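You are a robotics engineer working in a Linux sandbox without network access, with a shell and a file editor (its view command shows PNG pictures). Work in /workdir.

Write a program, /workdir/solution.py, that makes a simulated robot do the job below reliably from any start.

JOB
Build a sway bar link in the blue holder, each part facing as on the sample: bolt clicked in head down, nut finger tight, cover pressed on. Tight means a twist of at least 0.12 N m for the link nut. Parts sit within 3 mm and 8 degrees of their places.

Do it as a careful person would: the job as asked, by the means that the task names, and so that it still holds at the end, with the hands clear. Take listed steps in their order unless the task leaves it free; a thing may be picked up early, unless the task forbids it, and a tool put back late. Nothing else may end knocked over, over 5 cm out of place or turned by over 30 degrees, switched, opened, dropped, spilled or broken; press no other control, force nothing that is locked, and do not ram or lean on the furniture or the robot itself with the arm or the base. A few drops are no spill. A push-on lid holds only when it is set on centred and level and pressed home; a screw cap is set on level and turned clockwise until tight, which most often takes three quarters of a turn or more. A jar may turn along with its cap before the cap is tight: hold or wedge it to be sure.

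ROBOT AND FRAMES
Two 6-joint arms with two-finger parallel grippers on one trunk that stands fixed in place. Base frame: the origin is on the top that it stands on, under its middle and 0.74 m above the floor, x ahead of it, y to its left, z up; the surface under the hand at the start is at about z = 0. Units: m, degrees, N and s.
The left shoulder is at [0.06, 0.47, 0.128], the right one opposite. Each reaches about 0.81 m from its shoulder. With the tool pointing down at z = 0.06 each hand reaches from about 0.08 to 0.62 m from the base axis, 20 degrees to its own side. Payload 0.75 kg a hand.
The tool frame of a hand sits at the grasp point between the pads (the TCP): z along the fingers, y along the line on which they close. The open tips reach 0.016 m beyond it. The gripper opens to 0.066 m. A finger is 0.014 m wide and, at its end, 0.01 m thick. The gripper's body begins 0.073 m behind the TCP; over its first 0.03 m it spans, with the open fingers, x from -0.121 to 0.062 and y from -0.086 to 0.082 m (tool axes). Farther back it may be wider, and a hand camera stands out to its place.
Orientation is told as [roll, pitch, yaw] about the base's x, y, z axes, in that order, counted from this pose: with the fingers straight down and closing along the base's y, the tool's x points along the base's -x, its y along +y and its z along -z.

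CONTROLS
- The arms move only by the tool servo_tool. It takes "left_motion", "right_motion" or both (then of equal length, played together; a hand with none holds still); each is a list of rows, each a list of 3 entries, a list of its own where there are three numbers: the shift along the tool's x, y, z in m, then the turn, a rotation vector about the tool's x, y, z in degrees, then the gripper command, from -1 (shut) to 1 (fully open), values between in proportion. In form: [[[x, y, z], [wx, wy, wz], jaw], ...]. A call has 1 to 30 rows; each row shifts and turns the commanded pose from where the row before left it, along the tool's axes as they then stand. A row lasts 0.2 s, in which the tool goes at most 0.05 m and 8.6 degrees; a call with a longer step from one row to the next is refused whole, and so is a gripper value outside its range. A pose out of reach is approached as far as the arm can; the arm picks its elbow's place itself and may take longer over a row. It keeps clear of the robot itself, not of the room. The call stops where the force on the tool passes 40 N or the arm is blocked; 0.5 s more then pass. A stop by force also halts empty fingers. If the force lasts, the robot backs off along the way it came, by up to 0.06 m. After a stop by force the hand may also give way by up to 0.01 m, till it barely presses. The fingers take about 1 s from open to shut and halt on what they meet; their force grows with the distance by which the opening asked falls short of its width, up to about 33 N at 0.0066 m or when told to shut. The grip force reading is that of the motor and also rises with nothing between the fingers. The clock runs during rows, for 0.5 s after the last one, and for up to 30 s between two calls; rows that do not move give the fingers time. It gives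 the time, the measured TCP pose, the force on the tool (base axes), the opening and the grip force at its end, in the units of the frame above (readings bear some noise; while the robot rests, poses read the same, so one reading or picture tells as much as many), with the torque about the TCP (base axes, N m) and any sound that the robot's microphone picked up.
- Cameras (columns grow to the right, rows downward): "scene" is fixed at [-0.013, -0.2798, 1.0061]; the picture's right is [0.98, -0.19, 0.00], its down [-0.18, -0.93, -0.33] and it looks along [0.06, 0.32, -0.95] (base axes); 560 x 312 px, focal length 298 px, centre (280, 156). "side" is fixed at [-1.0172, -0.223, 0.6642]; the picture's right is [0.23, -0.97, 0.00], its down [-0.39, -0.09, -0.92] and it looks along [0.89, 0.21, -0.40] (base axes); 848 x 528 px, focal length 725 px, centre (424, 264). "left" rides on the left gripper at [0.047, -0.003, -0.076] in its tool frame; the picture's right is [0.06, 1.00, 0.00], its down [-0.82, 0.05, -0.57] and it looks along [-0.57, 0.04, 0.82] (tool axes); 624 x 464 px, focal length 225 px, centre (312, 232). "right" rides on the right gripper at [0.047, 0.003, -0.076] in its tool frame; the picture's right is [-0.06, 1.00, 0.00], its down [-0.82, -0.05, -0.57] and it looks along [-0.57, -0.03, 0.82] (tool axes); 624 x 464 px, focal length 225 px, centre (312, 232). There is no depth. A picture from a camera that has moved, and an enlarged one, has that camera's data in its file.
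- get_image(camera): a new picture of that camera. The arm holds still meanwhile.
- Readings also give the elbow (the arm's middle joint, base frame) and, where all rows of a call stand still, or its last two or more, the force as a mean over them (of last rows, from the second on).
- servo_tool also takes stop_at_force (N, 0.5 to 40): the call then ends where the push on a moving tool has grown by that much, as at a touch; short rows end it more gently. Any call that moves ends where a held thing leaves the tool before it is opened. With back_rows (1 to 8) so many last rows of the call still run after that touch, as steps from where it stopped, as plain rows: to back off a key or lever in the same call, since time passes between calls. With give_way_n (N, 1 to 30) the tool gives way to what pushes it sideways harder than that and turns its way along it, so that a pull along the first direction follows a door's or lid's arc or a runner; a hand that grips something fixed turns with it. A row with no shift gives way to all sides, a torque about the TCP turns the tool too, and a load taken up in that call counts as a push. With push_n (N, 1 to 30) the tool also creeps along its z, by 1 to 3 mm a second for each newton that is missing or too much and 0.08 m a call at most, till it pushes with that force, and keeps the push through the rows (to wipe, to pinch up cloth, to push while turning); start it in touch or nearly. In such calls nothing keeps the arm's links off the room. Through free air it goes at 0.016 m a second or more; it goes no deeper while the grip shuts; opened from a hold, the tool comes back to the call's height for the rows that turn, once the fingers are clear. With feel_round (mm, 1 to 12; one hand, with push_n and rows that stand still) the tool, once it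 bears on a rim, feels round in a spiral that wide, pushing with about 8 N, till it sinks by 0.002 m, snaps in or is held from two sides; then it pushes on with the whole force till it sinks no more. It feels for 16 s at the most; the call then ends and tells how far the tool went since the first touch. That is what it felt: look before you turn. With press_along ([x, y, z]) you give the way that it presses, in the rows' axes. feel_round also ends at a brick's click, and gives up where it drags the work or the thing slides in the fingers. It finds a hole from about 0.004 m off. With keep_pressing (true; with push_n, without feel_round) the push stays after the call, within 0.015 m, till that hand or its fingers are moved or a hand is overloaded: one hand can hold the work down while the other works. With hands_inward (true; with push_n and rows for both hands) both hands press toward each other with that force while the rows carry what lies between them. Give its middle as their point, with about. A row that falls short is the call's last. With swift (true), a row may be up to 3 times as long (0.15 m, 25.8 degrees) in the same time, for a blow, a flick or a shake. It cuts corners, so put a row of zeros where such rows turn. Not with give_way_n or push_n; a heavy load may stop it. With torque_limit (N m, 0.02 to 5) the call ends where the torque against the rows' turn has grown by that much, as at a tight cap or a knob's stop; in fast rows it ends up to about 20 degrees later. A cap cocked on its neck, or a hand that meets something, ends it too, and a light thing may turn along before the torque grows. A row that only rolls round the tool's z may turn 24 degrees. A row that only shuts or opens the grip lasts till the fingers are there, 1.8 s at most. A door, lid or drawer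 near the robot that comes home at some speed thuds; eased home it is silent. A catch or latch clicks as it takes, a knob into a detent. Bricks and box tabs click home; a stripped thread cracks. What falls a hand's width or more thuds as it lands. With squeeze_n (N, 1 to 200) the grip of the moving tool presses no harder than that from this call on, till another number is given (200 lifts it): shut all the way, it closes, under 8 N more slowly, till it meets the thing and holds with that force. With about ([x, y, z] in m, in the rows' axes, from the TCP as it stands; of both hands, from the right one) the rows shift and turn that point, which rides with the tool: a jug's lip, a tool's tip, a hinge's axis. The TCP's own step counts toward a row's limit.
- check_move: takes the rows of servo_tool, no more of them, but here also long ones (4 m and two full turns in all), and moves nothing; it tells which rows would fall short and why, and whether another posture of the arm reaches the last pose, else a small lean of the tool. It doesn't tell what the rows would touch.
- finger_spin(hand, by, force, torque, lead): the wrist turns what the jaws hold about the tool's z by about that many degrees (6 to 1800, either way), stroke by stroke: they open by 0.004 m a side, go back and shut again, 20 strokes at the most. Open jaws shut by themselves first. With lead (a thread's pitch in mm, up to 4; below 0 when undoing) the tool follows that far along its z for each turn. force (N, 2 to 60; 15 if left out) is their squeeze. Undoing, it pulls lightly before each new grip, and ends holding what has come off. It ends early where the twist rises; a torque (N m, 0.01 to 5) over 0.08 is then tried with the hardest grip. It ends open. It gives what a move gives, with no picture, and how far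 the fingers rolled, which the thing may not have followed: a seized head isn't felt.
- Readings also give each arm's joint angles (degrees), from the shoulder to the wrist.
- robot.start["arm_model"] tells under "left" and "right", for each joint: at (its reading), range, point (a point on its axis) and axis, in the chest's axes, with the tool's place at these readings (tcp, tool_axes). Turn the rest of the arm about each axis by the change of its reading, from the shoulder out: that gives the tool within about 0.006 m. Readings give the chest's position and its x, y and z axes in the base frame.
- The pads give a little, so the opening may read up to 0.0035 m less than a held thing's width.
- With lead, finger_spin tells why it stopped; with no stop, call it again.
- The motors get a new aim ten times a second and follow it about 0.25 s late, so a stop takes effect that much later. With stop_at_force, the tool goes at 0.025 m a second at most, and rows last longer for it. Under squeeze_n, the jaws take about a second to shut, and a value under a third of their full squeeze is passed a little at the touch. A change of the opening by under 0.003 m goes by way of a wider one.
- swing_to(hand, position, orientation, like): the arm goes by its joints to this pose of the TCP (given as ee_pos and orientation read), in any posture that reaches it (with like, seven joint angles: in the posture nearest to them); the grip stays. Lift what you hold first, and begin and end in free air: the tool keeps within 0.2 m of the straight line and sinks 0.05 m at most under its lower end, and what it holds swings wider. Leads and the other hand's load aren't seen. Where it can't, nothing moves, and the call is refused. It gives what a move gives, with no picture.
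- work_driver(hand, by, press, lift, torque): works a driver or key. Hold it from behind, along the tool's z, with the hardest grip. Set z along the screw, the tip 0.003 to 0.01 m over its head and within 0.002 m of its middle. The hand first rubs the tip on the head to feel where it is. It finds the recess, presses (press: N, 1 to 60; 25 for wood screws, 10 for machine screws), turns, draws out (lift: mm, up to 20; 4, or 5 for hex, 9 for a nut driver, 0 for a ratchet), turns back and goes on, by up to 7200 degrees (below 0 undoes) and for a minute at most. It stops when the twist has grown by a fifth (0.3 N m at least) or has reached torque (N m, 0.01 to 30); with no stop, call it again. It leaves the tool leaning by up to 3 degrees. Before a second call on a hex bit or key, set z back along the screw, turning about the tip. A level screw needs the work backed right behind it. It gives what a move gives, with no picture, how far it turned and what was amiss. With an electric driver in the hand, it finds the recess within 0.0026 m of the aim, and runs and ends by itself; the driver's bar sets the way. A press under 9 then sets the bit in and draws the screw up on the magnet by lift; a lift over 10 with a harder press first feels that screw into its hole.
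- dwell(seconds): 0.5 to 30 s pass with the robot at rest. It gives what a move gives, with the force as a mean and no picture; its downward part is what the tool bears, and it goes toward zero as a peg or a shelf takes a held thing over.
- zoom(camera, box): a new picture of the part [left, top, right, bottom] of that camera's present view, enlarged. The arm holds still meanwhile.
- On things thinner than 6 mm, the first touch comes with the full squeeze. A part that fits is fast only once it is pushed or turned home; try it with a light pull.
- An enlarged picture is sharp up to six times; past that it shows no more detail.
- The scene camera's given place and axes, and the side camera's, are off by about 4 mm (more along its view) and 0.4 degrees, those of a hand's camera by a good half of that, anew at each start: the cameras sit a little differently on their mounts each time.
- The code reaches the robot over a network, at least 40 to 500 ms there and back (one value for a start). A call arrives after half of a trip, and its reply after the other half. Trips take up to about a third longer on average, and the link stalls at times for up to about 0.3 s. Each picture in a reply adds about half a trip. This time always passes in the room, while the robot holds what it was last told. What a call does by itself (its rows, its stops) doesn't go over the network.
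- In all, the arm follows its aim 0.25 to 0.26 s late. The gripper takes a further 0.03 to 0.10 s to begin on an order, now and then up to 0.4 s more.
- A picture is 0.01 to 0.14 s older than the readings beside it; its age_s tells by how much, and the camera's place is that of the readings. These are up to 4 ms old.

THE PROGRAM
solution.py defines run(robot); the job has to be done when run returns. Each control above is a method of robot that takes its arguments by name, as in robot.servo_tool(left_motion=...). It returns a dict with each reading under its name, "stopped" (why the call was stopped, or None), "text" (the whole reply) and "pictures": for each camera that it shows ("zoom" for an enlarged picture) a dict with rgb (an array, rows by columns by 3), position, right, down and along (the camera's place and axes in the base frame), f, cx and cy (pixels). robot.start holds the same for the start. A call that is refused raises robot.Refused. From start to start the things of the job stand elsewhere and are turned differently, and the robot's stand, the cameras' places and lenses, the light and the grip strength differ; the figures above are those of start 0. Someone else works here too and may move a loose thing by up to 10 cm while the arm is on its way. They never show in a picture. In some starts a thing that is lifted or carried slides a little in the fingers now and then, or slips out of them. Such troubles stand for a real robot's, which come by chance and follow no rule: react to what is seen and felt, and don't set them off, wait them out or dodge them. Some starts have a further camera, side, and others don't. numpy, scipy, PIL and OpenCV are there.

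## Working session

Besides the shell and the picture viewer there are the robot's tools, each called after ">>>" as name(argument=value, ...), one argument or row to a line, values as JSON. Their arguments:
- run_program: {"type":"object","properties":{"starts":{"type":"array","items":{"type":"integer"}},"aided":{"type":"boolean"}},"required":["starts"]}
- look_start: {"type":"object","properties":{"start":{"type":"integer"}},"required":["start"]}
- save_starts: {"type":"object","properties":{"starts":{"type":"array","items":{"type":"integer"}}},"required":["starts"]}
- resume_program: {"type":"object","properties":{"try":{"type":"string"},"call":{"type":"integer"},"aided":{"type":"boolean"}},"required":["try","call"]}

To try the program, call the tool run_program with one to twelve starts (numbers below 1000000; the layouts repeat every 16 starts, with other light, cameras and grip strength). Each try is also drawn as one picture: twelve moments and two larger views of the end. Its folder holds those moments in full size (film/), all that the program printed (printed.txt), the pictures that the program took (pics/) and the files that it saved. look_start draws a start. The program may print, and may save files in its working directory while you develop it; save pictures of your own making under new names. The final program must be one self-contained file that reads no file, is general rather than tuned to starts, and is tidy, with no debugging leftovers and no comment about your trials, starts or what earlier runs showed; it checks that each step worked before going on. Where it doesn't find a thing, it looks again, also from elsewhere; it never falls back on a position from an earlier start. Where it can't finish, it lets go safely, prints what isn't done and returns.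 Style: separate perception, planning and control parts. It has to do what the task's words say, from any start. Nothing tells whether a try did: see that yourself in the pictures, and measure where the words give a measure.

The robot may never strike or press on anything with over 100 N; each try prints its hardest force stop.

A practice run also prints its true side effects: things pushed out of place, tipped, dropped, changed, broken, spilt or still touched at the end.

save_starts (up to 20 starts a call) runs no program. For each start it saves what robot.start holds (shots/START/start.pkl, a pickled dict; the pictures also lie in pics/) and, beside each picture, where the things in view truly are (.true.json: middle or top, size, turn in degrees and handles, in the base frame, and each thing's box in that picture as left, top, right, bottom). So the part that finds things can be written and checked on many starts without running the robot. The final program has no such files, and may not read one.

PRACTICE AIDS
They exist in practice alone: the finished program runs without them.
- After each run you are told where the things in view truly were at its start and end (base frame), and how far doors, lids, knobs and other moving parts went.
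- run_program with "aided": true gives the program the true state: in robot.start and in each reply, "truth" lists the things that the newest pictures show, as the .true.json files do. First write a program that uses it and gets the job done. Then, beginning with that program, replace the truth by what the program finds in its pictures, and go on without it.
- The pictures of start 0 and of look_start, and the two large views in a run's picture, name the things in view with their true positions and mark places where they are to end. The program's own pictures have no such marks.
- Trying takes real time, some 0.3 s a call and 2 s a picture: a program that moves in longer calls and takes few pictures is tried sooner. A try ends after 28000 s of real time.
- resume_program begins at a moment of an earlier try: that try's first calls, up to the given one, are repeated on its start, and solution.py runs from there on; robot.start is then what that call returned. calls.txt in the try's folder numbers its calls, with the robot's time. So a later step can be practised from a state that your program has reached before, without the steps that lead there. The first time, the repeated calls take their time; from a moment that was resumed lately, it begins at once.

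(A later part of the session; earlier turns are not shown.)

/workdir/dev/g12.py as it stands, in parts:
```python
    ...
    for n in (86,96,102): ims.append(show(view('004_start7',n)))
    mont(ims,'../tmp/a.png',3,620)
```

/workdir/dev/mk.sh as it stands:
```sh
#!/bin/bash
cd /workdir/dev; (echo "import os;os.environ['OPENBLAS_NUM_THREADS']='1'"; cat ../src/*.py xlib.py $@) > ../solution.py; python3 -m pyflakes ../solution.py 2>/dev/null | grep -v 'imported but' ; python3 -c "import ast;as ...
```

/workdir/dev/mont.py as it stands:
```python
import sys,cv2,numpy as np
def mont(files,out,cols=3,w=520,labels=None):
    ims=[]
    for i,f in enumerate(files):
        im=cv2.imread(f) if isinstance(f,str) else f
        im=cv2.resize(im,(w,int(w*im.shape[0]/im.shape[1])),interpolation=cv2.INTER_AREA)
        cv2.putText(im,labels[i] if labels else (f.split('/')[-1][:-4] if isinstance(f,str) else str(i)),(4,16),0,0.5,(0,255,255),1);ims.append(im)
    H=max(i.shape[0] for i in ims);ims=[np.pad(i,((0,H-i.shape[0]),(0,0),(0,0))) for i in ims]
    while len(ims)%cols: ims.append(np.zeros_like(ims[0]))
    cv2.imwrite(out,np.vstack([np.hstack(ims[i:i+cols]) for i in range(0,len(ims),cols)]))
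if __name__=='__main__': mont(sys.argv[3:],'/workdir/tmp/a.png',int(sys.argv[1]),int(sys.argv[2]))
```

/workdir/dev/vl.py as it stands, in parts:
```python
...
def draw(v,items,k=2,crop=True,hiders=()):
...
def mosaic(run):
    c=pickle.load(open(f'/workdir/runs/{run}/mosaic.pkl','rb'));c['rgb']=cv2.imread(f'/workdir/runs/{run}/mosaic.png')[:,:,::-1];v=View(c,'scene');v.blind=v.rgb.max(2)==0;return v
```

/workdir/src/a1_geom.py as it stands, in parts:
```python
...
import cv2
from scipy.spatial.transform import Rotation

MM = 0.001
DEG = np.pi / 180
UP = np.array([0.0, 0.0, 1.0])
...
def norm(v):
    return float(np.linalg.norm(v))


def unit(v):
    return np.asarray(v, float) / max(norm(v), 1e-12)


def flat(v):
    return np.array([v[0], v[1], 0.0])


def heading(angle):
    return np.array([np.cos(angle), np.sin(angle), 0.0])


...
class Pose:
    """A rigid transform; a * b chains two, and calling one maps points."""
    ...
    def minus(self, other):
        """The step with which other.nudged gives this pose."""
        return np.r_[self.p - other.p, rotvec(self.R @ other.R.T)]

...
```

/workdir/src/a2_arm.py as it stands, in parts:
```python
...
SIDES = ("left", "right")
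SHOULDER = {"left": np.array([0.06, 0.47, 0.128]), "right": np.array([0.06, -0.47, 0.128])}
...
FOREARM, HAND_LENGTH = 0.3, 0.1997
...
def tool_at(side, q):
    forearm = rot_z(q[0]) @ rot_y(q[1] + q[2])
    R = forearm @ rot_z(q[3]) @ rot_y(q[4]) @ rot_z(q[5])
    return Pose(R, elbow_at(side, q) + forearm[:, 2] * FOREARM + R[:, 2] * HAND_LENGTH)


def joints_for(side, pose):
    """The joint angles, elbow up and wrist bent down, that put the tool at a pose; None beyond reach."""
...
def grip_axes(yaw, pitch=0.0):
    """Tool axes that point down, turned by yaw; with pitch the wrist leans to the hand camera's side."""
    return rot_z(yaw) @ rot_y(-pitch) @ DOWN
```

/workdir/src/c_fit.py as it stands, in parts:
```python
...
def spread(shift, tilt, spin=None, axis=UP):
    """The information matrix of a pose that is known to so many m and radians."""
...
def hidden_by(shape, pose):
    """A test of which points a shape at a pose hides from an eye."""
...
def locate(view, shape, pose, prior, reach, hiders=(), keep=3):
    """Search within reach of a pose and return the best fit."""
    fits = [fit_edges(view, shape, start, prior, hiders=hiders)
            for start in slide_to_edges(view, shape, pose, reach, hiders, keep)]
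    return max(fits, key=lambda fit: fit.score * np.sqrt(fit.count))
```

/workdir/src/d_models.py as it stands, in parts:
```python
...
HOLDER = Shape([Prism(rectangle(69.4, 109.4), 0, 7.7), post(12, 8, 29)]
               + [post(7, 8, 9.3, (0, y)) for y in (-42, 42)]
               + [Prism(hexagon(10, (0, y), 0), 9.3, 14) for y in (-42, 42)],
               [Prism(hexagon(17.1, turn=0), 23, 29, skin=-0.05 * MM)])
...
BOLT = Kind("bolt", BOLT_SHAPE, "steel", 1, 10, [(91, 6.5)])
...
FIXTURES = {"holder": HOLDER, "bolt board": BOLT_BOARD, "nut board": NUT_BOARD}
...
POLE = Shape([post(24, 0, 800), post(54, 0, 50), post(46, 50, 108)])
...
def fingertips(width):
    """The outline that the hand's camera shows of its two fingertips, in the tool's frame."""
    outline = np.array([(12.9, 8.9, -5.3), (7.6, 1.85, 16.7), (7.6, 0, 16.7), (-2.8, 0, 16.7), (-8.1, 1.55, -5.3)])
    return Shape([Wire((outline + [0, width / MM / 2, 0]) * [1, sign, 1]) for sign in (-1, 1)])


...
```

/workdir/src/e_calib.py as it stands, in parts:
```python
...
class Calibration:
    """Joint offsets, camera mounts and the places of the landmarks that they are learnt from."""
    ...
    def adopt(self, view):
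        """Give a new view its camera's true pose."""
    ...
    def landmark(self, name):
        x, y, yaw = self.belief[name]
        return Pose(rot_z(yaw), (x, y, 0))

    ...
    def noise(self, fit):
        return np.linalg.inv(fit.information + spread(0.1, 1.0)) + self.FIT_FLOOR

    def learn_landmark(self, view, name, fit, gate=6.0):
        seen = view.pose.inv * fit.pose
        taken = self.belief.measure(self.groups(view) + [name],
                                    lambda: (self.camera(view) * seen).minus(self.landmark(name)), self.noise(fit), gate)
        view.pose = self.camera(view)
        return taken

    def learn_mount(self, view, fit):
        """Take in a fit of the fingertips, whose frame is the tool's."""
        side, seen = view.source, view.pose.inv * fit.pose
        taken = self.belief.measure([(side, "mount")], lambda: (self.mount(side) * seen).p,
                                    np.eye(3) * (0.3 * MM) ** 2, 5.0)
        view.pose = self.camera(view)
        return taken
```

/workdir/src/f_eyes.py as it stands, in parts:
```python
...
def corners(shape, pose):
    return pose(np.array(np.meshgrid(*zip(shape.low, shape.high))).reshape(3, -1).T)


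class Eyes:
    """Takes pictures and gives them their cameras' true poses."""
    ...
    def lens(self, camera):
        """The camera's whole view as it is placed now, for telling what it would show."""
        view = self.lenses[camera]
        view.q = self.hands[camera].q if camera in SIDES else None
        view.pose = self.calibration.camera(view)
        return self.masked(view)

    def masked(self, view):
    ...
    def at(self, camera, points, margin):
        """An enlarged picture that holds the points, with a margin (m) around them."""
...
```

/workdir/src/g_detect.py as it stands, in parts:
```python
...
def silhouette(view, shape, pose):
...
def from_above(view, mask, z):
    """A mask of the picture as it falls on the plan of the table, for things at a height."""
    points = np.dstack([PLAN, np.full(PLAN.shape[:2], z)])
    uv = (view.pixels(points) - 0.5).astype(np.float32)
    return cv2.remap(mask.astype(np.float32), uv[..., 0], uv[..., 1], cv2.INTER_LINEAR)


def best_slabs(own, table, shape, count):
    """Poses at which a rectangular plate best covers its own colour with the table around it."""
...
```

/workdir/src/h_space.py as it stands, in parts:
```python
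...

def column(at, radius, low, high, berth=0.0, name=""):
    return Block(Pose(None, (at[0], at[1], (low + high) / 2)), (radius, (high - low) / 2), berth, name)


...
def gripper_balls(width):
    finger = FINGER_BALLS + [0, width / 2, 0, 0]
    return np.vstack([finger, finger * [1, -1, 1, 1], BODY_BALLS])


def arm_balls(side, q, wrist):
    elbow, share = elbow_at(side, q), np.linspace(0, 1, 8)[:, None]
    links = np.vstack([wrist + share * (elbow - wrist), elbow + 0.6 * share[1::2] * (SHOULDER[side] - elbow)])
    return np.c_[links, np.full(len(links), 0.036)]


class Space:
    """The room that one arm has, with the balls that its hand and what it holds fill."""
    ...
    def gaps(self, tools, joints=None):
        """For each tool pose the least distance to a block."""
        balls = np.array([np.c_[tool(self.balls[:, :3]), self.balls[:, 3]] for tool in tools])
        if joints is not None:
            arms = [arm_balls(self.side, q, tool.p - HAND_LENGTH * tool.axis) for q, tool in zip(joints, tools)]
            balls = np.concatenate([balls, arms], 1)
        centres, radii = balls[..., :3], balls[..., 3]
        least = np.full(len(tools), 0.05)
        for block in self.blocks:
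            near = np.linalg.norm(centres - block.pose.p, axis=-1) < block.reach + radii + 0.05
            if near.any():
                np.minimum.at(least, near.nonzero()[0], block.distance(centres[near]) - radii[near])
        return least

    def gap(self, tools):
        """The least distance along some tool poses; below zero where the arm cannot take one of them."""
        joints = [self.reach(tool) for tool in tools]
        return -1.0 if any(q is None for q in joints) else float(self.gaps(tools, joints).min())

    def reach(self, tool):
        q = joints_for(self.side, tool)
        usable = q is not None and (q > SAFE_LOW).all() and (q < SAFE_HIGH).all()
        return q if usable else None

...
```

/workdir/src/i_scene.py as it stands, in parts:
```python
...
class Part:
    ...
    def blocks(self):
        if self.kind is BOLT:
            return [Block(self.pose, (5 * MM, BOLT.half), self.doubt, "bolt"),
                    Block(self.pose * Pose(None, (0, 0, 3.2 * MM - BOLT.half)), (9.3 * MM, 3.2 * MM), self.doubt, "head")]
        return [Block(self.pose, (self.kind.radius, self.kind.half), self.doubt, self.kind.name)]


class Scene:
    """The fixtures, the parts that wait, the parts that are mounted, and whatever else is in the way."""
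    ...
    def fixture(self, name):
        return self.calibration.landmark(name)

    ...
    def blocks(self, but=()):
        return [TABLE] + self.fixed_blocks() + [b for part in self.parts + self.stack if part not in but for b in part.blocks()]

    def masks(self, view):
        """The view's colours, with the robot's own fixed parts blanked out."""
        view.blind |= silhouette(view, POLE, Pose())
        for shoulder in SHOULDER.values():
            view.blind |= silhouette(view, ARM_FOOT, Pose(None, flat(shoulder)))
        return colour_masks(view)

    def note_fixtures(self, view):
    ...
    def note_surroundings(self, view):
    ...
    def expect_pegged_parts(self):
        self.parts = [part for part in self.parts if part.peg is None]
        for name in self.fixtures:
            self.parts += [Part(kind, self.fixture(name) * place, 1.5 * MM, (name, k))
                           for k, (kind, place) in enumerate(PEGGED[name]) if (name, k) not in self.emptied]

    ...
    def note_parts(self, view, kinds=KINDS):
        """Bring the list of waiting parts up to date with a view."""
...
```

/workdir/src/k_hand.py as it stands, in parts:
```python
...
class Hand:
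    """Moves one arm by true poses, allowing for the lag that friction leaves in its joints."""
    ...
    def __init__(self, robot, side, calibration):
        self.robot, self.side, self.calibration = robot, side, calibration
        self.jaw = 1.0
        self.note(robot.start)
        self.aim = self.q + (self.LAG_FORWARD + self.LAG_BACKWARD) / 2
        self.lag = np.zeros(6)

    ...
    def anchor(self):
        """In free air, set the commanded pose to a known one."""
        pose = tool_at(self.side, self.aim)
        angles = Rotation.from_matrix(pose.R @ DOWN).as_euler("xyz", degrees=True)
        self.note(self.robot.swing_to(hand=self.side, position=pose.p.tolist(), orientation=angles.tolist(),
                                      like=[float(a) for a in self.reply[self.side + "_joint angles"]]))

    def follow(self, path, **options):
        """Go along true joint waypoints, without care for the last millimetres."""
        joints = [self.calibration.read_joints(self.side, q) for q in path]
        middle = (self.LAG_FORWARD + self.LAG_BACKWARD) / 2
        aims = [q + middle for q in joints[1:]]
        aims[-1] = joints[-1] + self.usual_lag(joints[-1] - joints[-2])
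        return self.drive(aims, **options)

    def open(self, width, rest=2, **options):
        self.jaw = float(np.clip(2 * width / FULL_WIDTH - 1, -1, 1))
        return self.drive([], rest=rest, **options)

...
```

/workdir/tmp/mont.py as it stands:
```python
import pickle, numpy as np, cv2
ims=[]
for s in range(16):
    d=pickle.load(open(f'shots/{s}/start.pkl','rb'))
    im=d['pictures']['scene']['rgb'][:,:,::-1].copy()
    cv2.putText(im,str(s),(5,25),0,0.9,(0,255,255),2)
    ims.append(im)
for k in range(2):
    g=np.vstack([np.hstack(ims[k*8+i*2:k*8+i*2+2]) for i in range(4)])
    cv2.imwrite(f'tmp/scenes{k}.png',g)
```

View /workdir/runs/006_start19/mosaic.png

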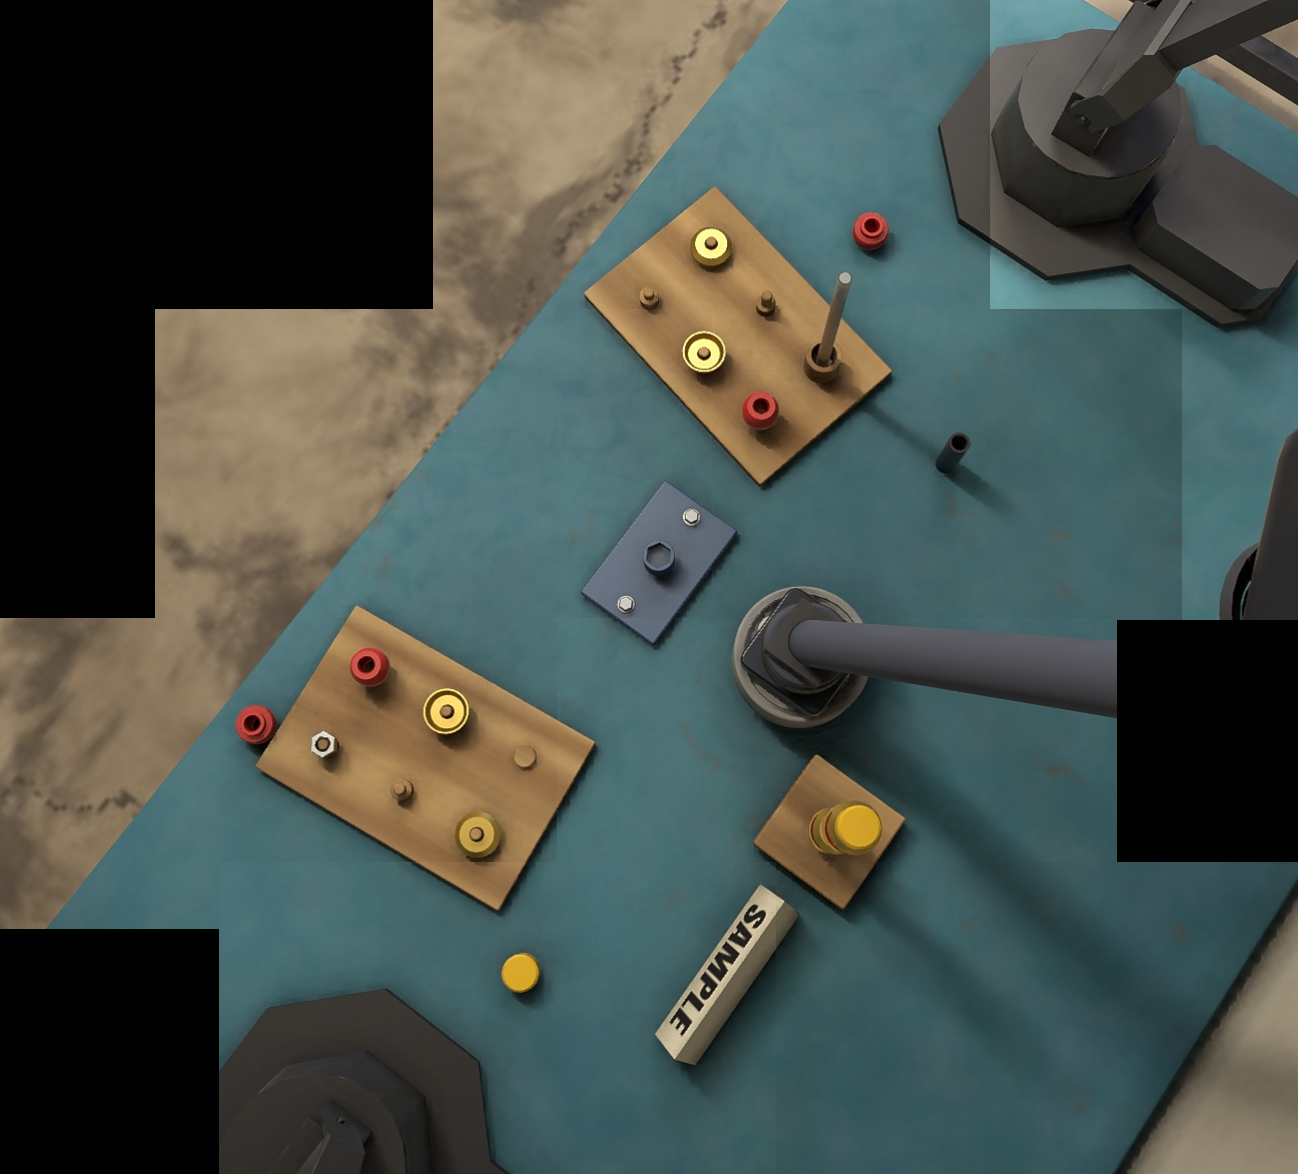

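```bash
cd /workdir/src
python3 - <<'E'
s=open('h_space.py').read()
s=s.replace('''def column(at,''','''class Cloud:
    """Balls (x, y, z, radius) that are kept clear of like a block."""

    def __init__(self, balls, berth, name):
        self.balls, self.berth, self.name = balls, berth, name
        self.pose = Pose(None, balls[:, :3].mean(0))
        self.reach = (np.linalg.norm(balls[:, :3] - self.pose.p, axis=1) + balls[:, 3]).max() + berth

    def distance(self, points):
        return (cdist(points, self.balls[:, :3]) - self.balls[:, 3]).min(1) - self.berth


def column(at,''')
s=s.replace('''def arm_balls(''','''def part_balls(kind, pose):
    """Balls that fill a part."""
    if kind is BOLT:
        balls = [(0, 0, z, 5) for z in range(-72, 80, 8)] + [(*heading(k)[:2] * 6, -78.8, 3.2) for k in np.arange(6) * 60 * DEG]
    else:
        radius, half = kind.radius / MM, kind.half / MM
        r = min(0.6 * radius, half)
        balls = [(*heading(a)[:2] * (radius - r), z, r) for a in np.arange(8) * 45 * DEG
                 for z in np.unique(np.linspace(r - half, half - r, int(half / r) + 1))]
    return placed(np.array(balls) * MM, pose)


def placed(balls, pose):
    return np.c_[pose(balls[:, :3]), balls[:, 3]]


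def arm_balls(''')
s=s.replace("np.array([np.c_[tool(self.balls[:, :3]), self.balls[:, 3]] for tool in tools])","np.array([placed(self.balls, tool) for tool in tools])")
open('h_space.py','w').write(s)
s=open('a1_geom.py').read()
s=s.replace("from scipy.spatial.transform","from scipy.spatial.distance import cdist\nfrom scipy.spatial.transform")
open('a1_geom.py','w').write(s)
s=open('k_hand.py').read()
s=s.replace("        self.jaw = 1.0\n","        self.jaw, self.load, self.trace = 1.0, None, []\n")
open('k_hand.py','w').write(s)
E
cat > j_plan.py <<'E'


# ======================================================================
# Planning: where the hands go
# ======================================================================

PARKED = {side: Pose(grip_axes(0), (0.27, SHOULDER[side][1], 0.28)) for side in SIDES}
YAWS = np.arange(-180, 180, 10) * DEG


class Stuck(Exception):
    """A step of the job cannot be done as things stand."""


def other(side):
    return SIDES[side == "left"]


def waist_toward(side, point):
    way = point - SHOULDER[side]
    return float(np.arctan2(way[1], way[0]))


class Planner:
    def __init__(self, scene, hands):
        self.scene, self.hands = scene, hands

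    def balls(self, width, load=None):
        return np.vstack([gripper_balls(width)] + ([part_balls(load.kind, load.pose)] if load else []))

    def space(self, side, width=None, load=None, but=(), alone=False):
        """The room of an arm whose fingers are so far apart and hold the load; alone, as if the other were parked."""
        far = self.hands[other(side)]
        q = joints_for(far.side, PARKED[far.side]) if alone else far.true_joints
        tool = tool_at(far.side, q)
        arm = [Cloud(placed(self.balls(far.width, far.load), tool), 5 * MM, "other hand"),
               Cloud(arm_balls(far.side, q, tool.p - HAND_LENGTH * tool.axis), 10 * MM, "other arm")]
        width = self.hands[side].width if width is None else width
        return Space(side, self.scene.blocks(but) + arm, self.balls(width, load))

    def route(self, hand, goal, berth=20 * MM, but=()):
        space = self.space(hand.side, hand.width, hand.load, but)
        target = space.reach(goal)
        path = None if target is None else space.route(hand.true_joints, target, berth)
        if path is None:
            raise Stuck(f"the {hand.side} arm finds no free way")
        return path

    def lookout(self, side, point, turn, height, berth):
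        """A pose from which the hand's camera sees a point from above, turned about so far from the arm's own way."""
        space, best = self.space(side, alone=True), None
        for back in (0.03, 0.06, 0.0, 0.1):
            for change in np.array([0, 15, -15, 30, -30, 50, -50, 70, -70]) * DEG:
                yaw = waist_toward(side, point) + turn + change
                for z in height - np.array([0, 0.02, 0.04]):
                    place = flat(point) - back * unit(flat(point - SHOULDER[side])) + z * UP
                    pose = Pose(grip_axes(yaw), place)
                    if space.gap([pose]) > berth:
                        return pose
        return best
E
cat > l_rig.py <<'E'


# ======================================================================
# Control: moving about and looking
# ======================================================================

WORK_AREA = np.array([(x, y, z) for x in (-0.15, 0.40) for y in (-0.42, 0.42) for z in (0, 0.05)])


class Rig:
    """The robot with what it knows: it moves its hands clear of things, and looks."""

    def __init__(self, robot):
        self.robot = robot
        self.calibration = Calibration(robot.start)
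        self.hands = {side: Hand(robot, side, self.calibration) for side in SIDES}
        self.eyes = Eyes(robot, self.calibration, self.hands)
        self.scene = Scene(self.calibration)
        self.planner = Planner(self.scene, self.hands)

    def travel(self, hand, goal, berth=20 * MM, but=()):
        stopped = hand.follow(self.planner.route(hand, goal, berth, but))
        if stopped:
            raise Stuck(f"the {hand.side} arm was stopped on its way: {stopped}")

    def park(self, hand):
        if norm(hand.pose.p - PARKED[hand.side].p) > 0.05:
            self.travel(hand, PARKED[hand.side])

    def draw_back(self):
        """Take both hands up and out of the scene camera's view, before anything is known of the table."""
        for side, hand in self.hands.items():
            tucked = joints_for(side, Pose(grip_axes(hand.q[0]), flat(SHOULDER[side]) + 0.33 * heading(hand.q[0]) + 0.3 * UP))
            hand.follow([hand.true_joints, tucked, joints_for(side, PARKED[side])])
            hand.anchor()

    def hiders(self, hand=None, but=()):
        """Tests for what the parts and the hand's load hide."""
        things = [(part.kind.shape, part.pose) for part in self.scene.stack + self.scene.parts if part not in but]
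        if hand and hand.load and hand.load not in but:
            things.append((hand.load.kind.shape, hand.pose * hand.load.pose))
        return [hidden_by(*thing) for thing in things]

    def sight_fingertips(self, hand):
        """Learn how the camera sits on the hand."""
        shape = fingertips(hand.width)
        view = self.eyes.at(hand.side, corners(shape, hand.pose), 12 * MM)
        view.blind[:] = False
        fit = locate(view, shape, self.calibration.tool(hand.side, view.q), spread(8 * MM, 0.01 * DEG), 8 * MM)
        note('tips', hand.side, round(fit.score, 2))
        return fit.score > 0.4 and self.calibration.learn_mount(view, fit)

    def sight_fixture(self, hand, name):
        """Learn from a fixture where the hand truly is."""
        shape, pose = FIXTURES[name], self.scene.fixture(name)
        doubt = self.calibration.doubt(self.eyes.lens(hand.side), name)
        view = self.eyes.at(hand.side, corners(shape, pose), 2.5 * doubt + 4 * MM)
        view.blind |= silhouette(view, POLE, Pose())
        hiders = self.hiders(hand) if doubt < 3 * MM else ()
        fit = locate(view, shape, pose, spread(30 * MM, 5 * DEG), 3 * doubt + 3 * MM, hiders)
        taken = fit.score > 0.35 and self.calibration.learn_landmark(view, name, fit)
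        note('fixture', hand.side, name, 'doubt %.1f score %.2f' % (doubt / MM, fit.score), taken, self.calibration.belief.last[0], self.calibration.belief.last[1] * np.repeat([1000, 1 / DEG], 3))
        return taken

    def calibrate(self, hand):
        side = hand.side
        self.sight_fingertips(hand)
        names = sorted(self.scene.fixtures - {"holder"}, key=lambda name: norm(self.scene.fixture(name).p - SHOULDER[side]))
        visits = [(name, turn * DEG, z) for name in names[:1] for turn, z in ((0, 0.28), (75, 0.24), (-75, 0.24))]
        for name, turn, height in visits + [("holder", -50 * DEG, 0.22), ("holder", 50 * DEG, 0.2)]:
            berth = 15 * MM + 2 * min(self.calibration.doubt(self.eyes.lens(side), name), 15 * MM)
            pose = self.planner.lookout(side, self.scene.fixture(name).p, turn, height, berth)
            if pose:
                self.travel(hand, pose, berth)
                self.sight_fixture(hand, name)
E
cd ../dev
cat > xlib.py <<'E'


import time,pickle,os,sys,traceback,io
np.set_printoptions(precision=2,suppress=True,linewidth=200)
class Log:
    def __init__(s,robot): s.r=robot;s.L=[];s.start=robot.start;s.Refused=robot.Refused;s.n=0;s.tag=None;s.truth=robot.start.get('truth');s.clock=0
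    def __getattr__(s,n):
        def f(**k):
            t=time.time();s.n+=1
            try: r=getattr(s.r,n)(**k)
            except s.Refused as e: note('REFUSED',n,e);raise
            e={kk:v for kk,v in r.items() if kk!='pictures'}
            e['cams']={c:{kk:v for kk,v in p.items() if kk!='rgb'} for c,p in r.get('pictures',{}).items()}
            for c,p in r.get('pictures',{}).items(): cv2.imwrite('im_%04d.png'%s.n,p['rgb'][:,:,::-1])
            if r.get('truth'): s.truth=r['truth']
            s.clock=r.get('clock',s.clock)
            s.L.append(dict(n=s.n,fn=n,args=k,r=e,wall=time.time()-t,t0=t,tag=s.tag))
            return r
        return f
    def save(s): pickle.dump(s.L,open('log.pkl','wb'))
LOG=None
def note(*a):
    with open('notes.txt','a') as f: print('[%d]'%(LOG.n if LOG else 0),*a,file=f)
def _named(): return {k:v for k,v in globals().items() if isinstance(v,(Kind,Shape,type)) and (not isinstance(v,type) or v.__module__==__name__)}
class _P(pickle.Pickler):
    def persistent_id(s,o):
        if o is LOG: return 'LOG'
        if isinstance(o,(Kind,Shape,type)):
            for k,v in _named().items():
                if v is o: return k
class _U(pickle.Unpickler):
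    def persistent_load(s,k): return globals()[k]
def checkpoint(obj,tag=''):
    def slim(v): v.blurred={}
    for v in getattr(obj,'rig',obj).eyes.lenses.values(): slim(v)
    with open('ck_%04d.pkl'%LOG.n,'wb') as f: _P(f).dump(obj)
    note('CHECKPOINT',tag,'t=%.0f'%LOG.clock);LOG.save()
def restore(run,n):
    if LOG: LOG.n=n
    return _U(open('/workdir/runs/%s/ck_%04d.pkl'%(run,n),'rb')).load()
def run(robot):
    global LOG
    LOG=L=Log(robot)
    try: main(L)
    except Exception: note(traceback.format_exc());print(traceback.format_exc()[-500:])
    finally: L.save()
E
cat > x4.py <<'E'
def main(robot):
    rig=Rig(robot);rig.draw_back();sc=rig.scene
    v=rig.eyes.mosaic('scene',WORK_AREA,0.75*MM)
    cv2.imwrite('mosaic.png',v.rgb[:,:,::-1]);pickle.dump(dict(f=v.f,cx=v.centre[0],cy=v.centre[1],position=v.told.p,right=v.told.R[:,0],down=v.told.R[:,1],along=v.told.R[:,2]),open('mosaic.pkl','wb'))
    sc.note_fixtures(v);sc.note_surroundings(v);sc.expect_pegged_parts();note(sc.fixtures)
    checkpoint(rig,'surveyed')
    for h in rig.hands.values():
        rig.calibrate(h);rig.park(h)
        b=rig.calibration.belief;note(b[h.side,'offset']/DEG,b[h.side,'sag']/DEG,b[h.side,'mount']*np.repeat([1000,1/DEG],3))
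    rig.calibration.adopt(v);sc.expect_pegged_parts();sc.note_parts(v)
    for p in sc.parts: note(p.kind.name,p.pose.p*1000,p.peg)
    note({k:sc.fixture(k).p*1000 for k in sc.fixtures})
    checkpoint(rig,'calibrated')
E
cat > g13.py <<'E'
from vl import *
def note(*a): print(*a)
class R:
    start=start(3)
v=mosaic('006_start19');rig=Rig(R);sc=rig.scene
sc.note_fixtures(v);sc.note_surroundings(v);sc.expect_pegged_parts()
for side,h in rig.hands.items(): h.q=joints_for(side,PARKED[side])
for side,h in rig.hands.items():
    names = sorted(sc.fixtures - {"holder"}, key=lambda name: norm(sc.fixture(name).p - SHOULDER[side]))
    visits = [(name, turn * DEG, z) for name in names[:1] for turn, z in ((0, 0.28), (75, 0.24), (-75, 0.24))]
    for name, turn, height in visits + [("holder", -50 * DEG, 0.22), ("holder", 50 * DEG, 0.2)]:
        t=time.time();p=rig.planner.lookout(side,sc.fixture(name).p,turn,height,0.02);t1=time.time()
        path=rig.planner.route(h,p);h.q=path[-1];print(side,name,p.p,h.q/DEG,len(path),t1-t,time.time()-t1)
    t=time.time();path=rig.planner.route(h,PARKED[side]);h.q=path[-1];print(len(path),time.time()-t)
E
export OPENBLAS_NUM_THREADS=1; python3 g13.py; ./mk.sh x4.py
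```

```text
left nut board [0.17 0.25 0.28] [-63.29 -20.64 101.05   0.    99.59  -0.  ] 2 0.004881143569946289 0.05743288993835449
left nut board [0.17 0.25 0.24] [-63.29 -21.4  109.37   0.    92.04 -75.  ] 2 0.00476837158203125 0.026909828186035156
left nut board [0.17 0.25 0.24] [-63.29 -21.4  109.37   0.    92.04  75.  ] 2 0.0045719146728515625 0.03931403160095215
left holder [0.13 0.03 0.22] [-80.77  17.05  68.68   0.    94.27  50.  ] 2 0.004204750061035156 0.04986882209777832
left holder [0.13 0.03 0.2 ] [-80.77  16.87  72.76   0.    90.36 -50.  ] 2 0.004658937454223633 0.030626535415649414
2 0.08116626739501953
right bolt board [ 0.18 -0.21  0.28] [ 64.88 -12.87  94.05   0.    98.81   0.  ] 2 0.004960060119628906 0.06040382385253906
right bolt board [ 0.18 -0.21  0.24] [ 64.88 -13.52 102.35   0.    91.16 -75.  ] 2 0.004559516906738281 0.02697467803955078
right bolt board [ 0.18 -0.21  0.24] [ 64.88 -13.52 102.35   0.    91.16  75.  ] 2 0.004792690277099609 0.042005062103271484
right holder [ 0.13 -0.03  0.22] [80.85 17.97 67.31  0.   94.72 50.  ] 2 0.004842281341552734 0.04597115516662598
right holder [ 0.13 -0.03  0.2 ] [ 80.85  17.76  71.45   0.    90.79 -50.  ] 2 0.0049169063568115234 0.0320744514465332
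2 0.08437108993530273
```

>>> run_program(
  starts=[29,32],
  aided=true,
)

```text
start 29: the program ran to its end; ended at 87 s after 38 calls; force stops 0; side effects: none; picture: runs/007_start29/film.png
truly, at the start (base frame, m): dished washer middle [0.233, 0.13, 0.023], turned -92.0 degrees; red bushing middle [0.256, 0.005, 0.01], turned -126.0 degrees; red bushing middle [0.072, -0.188, 0.029], turned -95.0 degrees; dished washer middle [0.196, -0.263, 0.018], turned -95.0 degrees; black spacer middle [0.14, -0.095, 0.036], turned 139.0 degrees; dished washer middle [0.137, -0.193, 0.023], turned -95.0 degrees; red bushing middle [0.092, -0.344, 0.01], turned -20.0 degrees; red bushing middle [0.298, 0.128, 0.029], turned -92.0 degrees; dished washer middle [0.17, 0.197, 0.018], turned -92.0 degrees; long link bolt middle [0.3, 0.193, 0.091], turned -92.0 degrees; link nut middle [0.067, -0.253, 0.023], turned -95.0 degrees; yellow nut cover middle [0.203, 0.028, 0.009], turned 169.0 degrees; sample link middle [0.34, -0.14, 0.094], turned -90.0 degrees; sample sign middle [0.34, -0.265, 0.023], turned -90.0 degrees; washer fluid jug middle [0.54, -0.52, 0.135], turned -82.0 degrees; bolt board middle [0.234, 0.165, 0.017], turned -92.0 degrees
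truly, at the end (base frame, m): dished washer middle [0.233, 0.13, 0.023], turned -92.0 degrees; red bushing middle [0.256, 0.005, 0.01], turned -126.0 degrees; red bushing middle [0.072, -0.188, 0.029], turned -95.0 degrees; dished washer middle [0.196, -0.263, 0.018], turned -95.0 degrees; black spacer middle [0.14, -0.095, 0.036], turned 139.0 degrees; dished washer middle [0.137, -0.193, 0.023], turned -95.0 degrees; red bushing middle [0.092, -0.344, 0.01], turned -20.0 degrees; red bushing middle [0.298, 0.128, 0.029], turned -92.0 degrees; dished washer middle [0.17, 0.197, 0.018], turned -92.0 degrees; long link bolt middle [0.3, 0.193, 0.091], turned -92.0 degrees; link nut middle [0.067, -0.253, 0.023], turned -95.0 degrees; yellow nut cover middle [0.203, 0.028, 0.009], turned 169.0 degrees; washer fluid jug middle [0.54, -0.52, 0.135], turned -82.0 degrees; sample sign middle [0.34, -0.265, 0.023], turned -90.0 degrees; nut board middle [0.134, -0.228, 0.013], turned -95.0 degrees; grease tube middle [0.54, 0.31, 0.075], turned -96.0 degrees

start 32: the program ran to its end; ended at 28 s after 22 calls; force stops 0; side effects: none; picture: runs/007_start32/film.png
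truly, at the start (base frame, m): dished washer middle [0.058, 0.124, 0.023], turned -73.0 degrees; red bushing middle [-0.071, 0.221, 0.014], turned -158.0 degrees; red bushing middle [0.008, -0.259, 0.029], turned -66.0 degrees; dished washer middle [0.153, -0.267, 0.018], turned -66.0 degrees; black spacer middle [0.097, -0.028, 0.036], turned 175.0 degrees; dished washer middle [0.068, -0.233, 0.023], turned -66.0 degrees; red bushing middle [0.056, -0.181, 0.01], turned 121.0 degrees; red bushing middle [0.12, 0.143, 0.029], turned -73.0 degrees; dished washer middle [-0.023, 0.167, 0.018], turned -73.0 degrees; long link bolt middle [0.101, 0.205, 0.091], turned -73.0 degrees; link nut middle [0.034, -0.319, 0.023], turned -66.0 degrees; yellow nut cover middle [0.074, -0.344, 0.018], turned -62.0 degrees; grease tube middle [0.49, 0.31, 0.075], turned -96.0 degrees; sample link middle [0.29, -0.14, 0.094], turned -90.0 degrees; sample sign middle [0.29, -0.265, 0.023], turned -90.0 degrees; washer fluid jug middle [0.49, -0.52, 0.135], turned -82.0 degrees
truly, at the end (base frame, m): dished washer middle [0.058, 0.124, 0.023], turned -73.0 degrees; red bushing middle [-0.071, 0.221, 0.014], turned -158.0 degrees; red bushing middle [0.008, -0.259, 0.029], turned -66.0 degrees; dished washer middle [0.153, -0.267, 0.018], turned -66.0 degrees; black spacer middle [0.097, -0.028, 0.036], turned 175.0 degrees; dished washer middle [0.068, -0.233, 0.023], turned -66.0 degrees; red bushing middle [0.056, -0.181, 0.01], turned 121.0 degrees; red bushing middle [0.12, 0.143, 0.029], turned -73.0 degrees; dished washer middle [-0.023, 0.167, 0.018], turned -73.0 degrees; long link bolt middle [0.101, 0.205, 0.091], turned -73.0 degrees; link nut middle [0.034, -0.319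, 0.023], turned -66.0 degrees; yellow nut cover middle [0.074, -0.344, 0.018], turned -62.0 degrees; bolt board middle [0.048, 0.158, 0.017], turned -73.0 degrees; washer fluid jug middle [0.49, -0.52, 0.135], turned -82.0 degrees; sample sign middle [0.29, -0.265, 0.023], turned -90.0 degrees; nut board middle [0.082, -0.265, 0.013], turned -66.0 degrees
e 674, in <lambda>
    _, slope = self.belief.slope(self.groups(view) + [name], lambda: self.camera(view).inv(self.landmark(name).p))
                                                                                           ~~~~~~~~~~~~~^^^^^^
  File "solution.py", line 662, in landmark
    x, y, yaw = self.belief[name]
                ~~~~~~~~~~~^^^^^^
  File "solution.py", line 566, in __getitem__
    return self.mean[self.spans[name]]
                     ~~~~~~~~~~^^^^^^
KeyError: 'holder'
```

```bash
cd /workdir/runs; cat 007_start29/notes.txt; head -8 007_start32/notes.txt; cat 007_start29/calls.txt | head -50
```

```text
[14] {'nut board', 'bolt board', 'holder'}
[14] CHECKPOINT surveyed t=12
[15] tips left 0.7
[17] fixture left bolt board doubt 22.5 score 0.69 True 0.7977678886444599 [ 3.31  2.39 -0.67  0.38  0.41  1.23]
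[19] fixture left bolt board doubt 1.4 score 0.72 True 1.277615118896943 [ 0.77 -0.29 -0.29 -0.59 -0.06 -0.05]
[21] fixture left bolt board doubt 1.6 score 0.70 True 0.6293013497594004 [ 0.29  0.12  0.07  0.24 -0.07 -0.01]
[23] fixture left holder doubt 4.7 score 0.55 True 3.8982986807751194 [-2.09 -1.33  1.57 -1.43 -0.98 -0.35]
[25] fixture left holder doubt 0.9 score 0.54 True 2.2730041186441636 [ 1.42 -1.02 -1.37  0.4  -0.46  0.09]
[26] [-0.37 -1.12  0.6  -0.12 -0.06  0.65] [0.58 0.22] [-0.92  0.88  0.69 -0.04 -0.09  0.02]
[27] tips right 0.76
[29] fixture right nut board doubt 21.2 score 0.64 True 3.328518791015537 [27.15 -6.23 -3.04  0.44 -4.32  0.35]
[31] fixture right nut board doubt 1.5 score 0.78 True 5.259697708743248 [ 2.62  0.99 -0.27 -1.58  1.18  0.4 ]
[33] fixture right nut board doubt 1.6 score 0.81 True 2.5729215614615955 [-0.25  0.62 -0.67 -0.55  0.58  0.35]
[35] fixture right holder doubt 3.0 score 0.56 True 5.956079846925418 [-3.86 -2.8  -2.87  1.32 -0.17  0.14]
[37] fixture right holder doubt 0.8 score 0.57 True 4.155743760058806 [-0.05 -2.11  1.51 -0.92 -0.99 -0.02]
[38] [-1.48 -0.13 -0.32  3.43  0.55 -0.49] [-0.15 -0.2 ] [ 2.77 -2.2  -2.13  0.22 -0.06 -0.  ]
[38] bushing [  69.41 -189.07   29.  ] ('nut board', 0)
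[38] washer [ 134.24 -193.84   22.5 ] ('nut board', 1)
[38] washer [ 194.3  -263.43   18.  ] ('nut board', 2)
[38] nut [  64.65 -253.9    23.  ] ('nut board', 3)
[38] bushing [296.96 130.38  29.  ] ('bolt board', 0)
[38] washer [231.99 132.08  22.5 ] ('bolt board', 1)
[38] washer [168.71 198.77  18.  ] ('bolt board', 2)
[38] bolt [298.67 195.36  91.  ] ('bolt board', 3)
[38] bushing [  90.7  -345.78   10.69] None
[38] spacer [138.22 -95.54  35.77] None
[38] {'nut board': array([ 131.67, -228.75,    0.  ]), 'bolt board': array([232.91, 167.07,   0.  ]), 'holder': array([120.86, -47.69,   0.  ])}
[38] CHECKPOINT calibrated t=87
[15] {'nut board', 'bolt board'}
[15] CHECKPOINT surveyed t=8
[16] tips left 0.53
[18] fixture left bolt board doubt 22.2 score 0.69 True 3.1189193523753187 [20.17  8.49 -6.32  0.04 -3.64 -2.3 ]
[20] fixture left bolt board doubt 1.2 score 0.70 True 0.7315345479429701 [-0.74  0.39  0.14 -0.17  0.11  0.03]
[22] fixture left bolt board doubt 1.7 score 0.71 True 1.074670291903355 [ 0.15 -0.94  0.18 -0.52 -0.01  0.06]
[22] Traceback (most recent call last):
  File "solution.py", line 1601, in run
1 7.0 s servo_tool
2 8.1 s swing_to
3 11.3 s servo_tool
4 12.4 s swing_to
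5 12.8 s get_image
6 13.5 s zoom
7 14.3 s zoom
8 15.0 s zoom
9 15.7 s zoom
10 16.4 s zoom
11 17.1 s zoom
12 17.8 s zoom
13 18.5 s zoom
14 19.2 s zoom
15 23.9 s zoom
16 28.2 s servo_tool
17 28.6 s zoom
18 32.6 s servo_tool
19 33.1 s zoom
20 39.1 s servo_tool
21 39.6 s zoom
22 44.1 s servo_tool
23 44.5 s zoom
24 49.8 s servo_tool
25 50.3 s zoom
26 56.6 s servo_tool
27 57.0 s zoom
28 61.5 s servo_tool
29 61.9 s zoom
30 65.8 s servo_tool
31 66.3 s zoom
32 72.1 s servo_tool
33 72.5 s zoom
34 75.8 s servo_tool
35 76.2 s zoom
36 80.8 s servo_tool
37 81.2 s zoom
38 86.8 s servo_tool
```

View /workdir/runs/007_start32/mosaic.png

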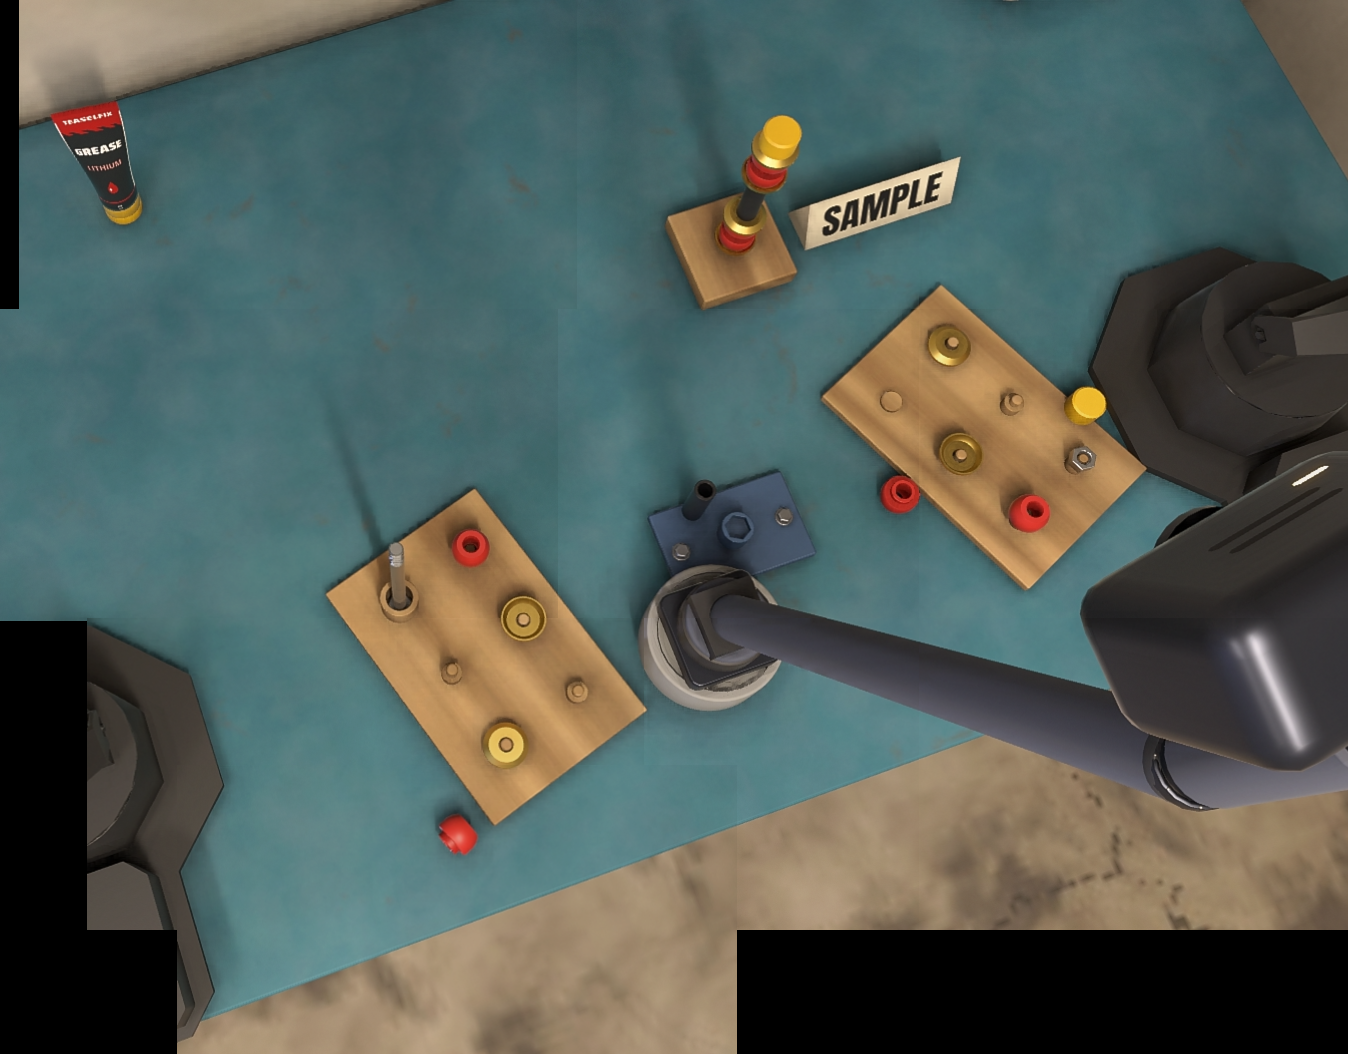

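```bash
cd /workdir/dev; cat >> vl.py <<'E'
def note(*a): print(*a)
_src=open('/workdir/dev/xlib.py').read()
exec(_src[_src.index('def _named'):_src.index('def checkpoint')]);LOG=None
def restore(run,n): return _U(open('/workdir/runs/%s/ck_%04d.pkl'%(run,n),'rb')).load()
E
cat > g14.py <<'E'
from vl import *
v=mosaic('007_start32');cal=Calibration(start(0));sc=Scene(cal);m=sc.masks(v)
sl=best_slabs(from_above(v,m["blue"],0.008),from_above(v,m["table"],0),HOLDER,3);print([s.p for s in sl])
im=v.rgb[:,:,::-1].copy();im[m['blue']]=(255,0,255);im[v.blind]//=3
ims=[im[400:700,550:900]]
R='007_start29';rig=restore(R,38);cal=rig.calibration
for n,k in ((23,'holder'),(25,'holder'),(35,'holder'),(37,'holder'),(31,'nut board')):
    v=rig.eyes.masked(cal.adopt(view(R,n)));f=locate(v,FIXTURES[k],cal.landmark(k),spread(30*MM,5*DEG),6*MM)
    print(n,f.score,f.pose.minus(cal.landmark(k))*np.repeat([1000,1/DEG],3),np.sqrt(np.diag(cal.noise(f)))*np.repeat([1000,1/DEG],3))
    ims.append(draw(v,[(FIXTURES[k],f.pose)]))
mont(ims,'../tmp/a.png',3,600)
E
python3 g14.py
```

```text
[]
23 0.5449561930081857 [ 0.06 -0.5   1.4  -1.16 -0.67 -0.12] [0.31 0.31 0.5  0.37 0.31 0.17]
25 0.5358959689010963 [ 0.64 -0.64 -0.68  0.11 -0.3   0.04] [0.31 0.31 0.39 0.26 0.25 0.17]
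35 0.5744806757500777 [-0.15 -2.48 -1.18 -0.79 -0.35  0.13] [0.3  0.31 0.42 0.27 0.26 0.17]
37 0.5760400267986846 [ 0.19 -1.86  0.41 -0.73 -0.79 -0.01] [0.31 0.31 0.4  0.25 0.32 0.17]
31 0.7780819653557832 [ 0.3   2.08  0.52 -0.2   0.49  0.17] [0.31 0.31 0.37 0.28 0.24 0.16]
```

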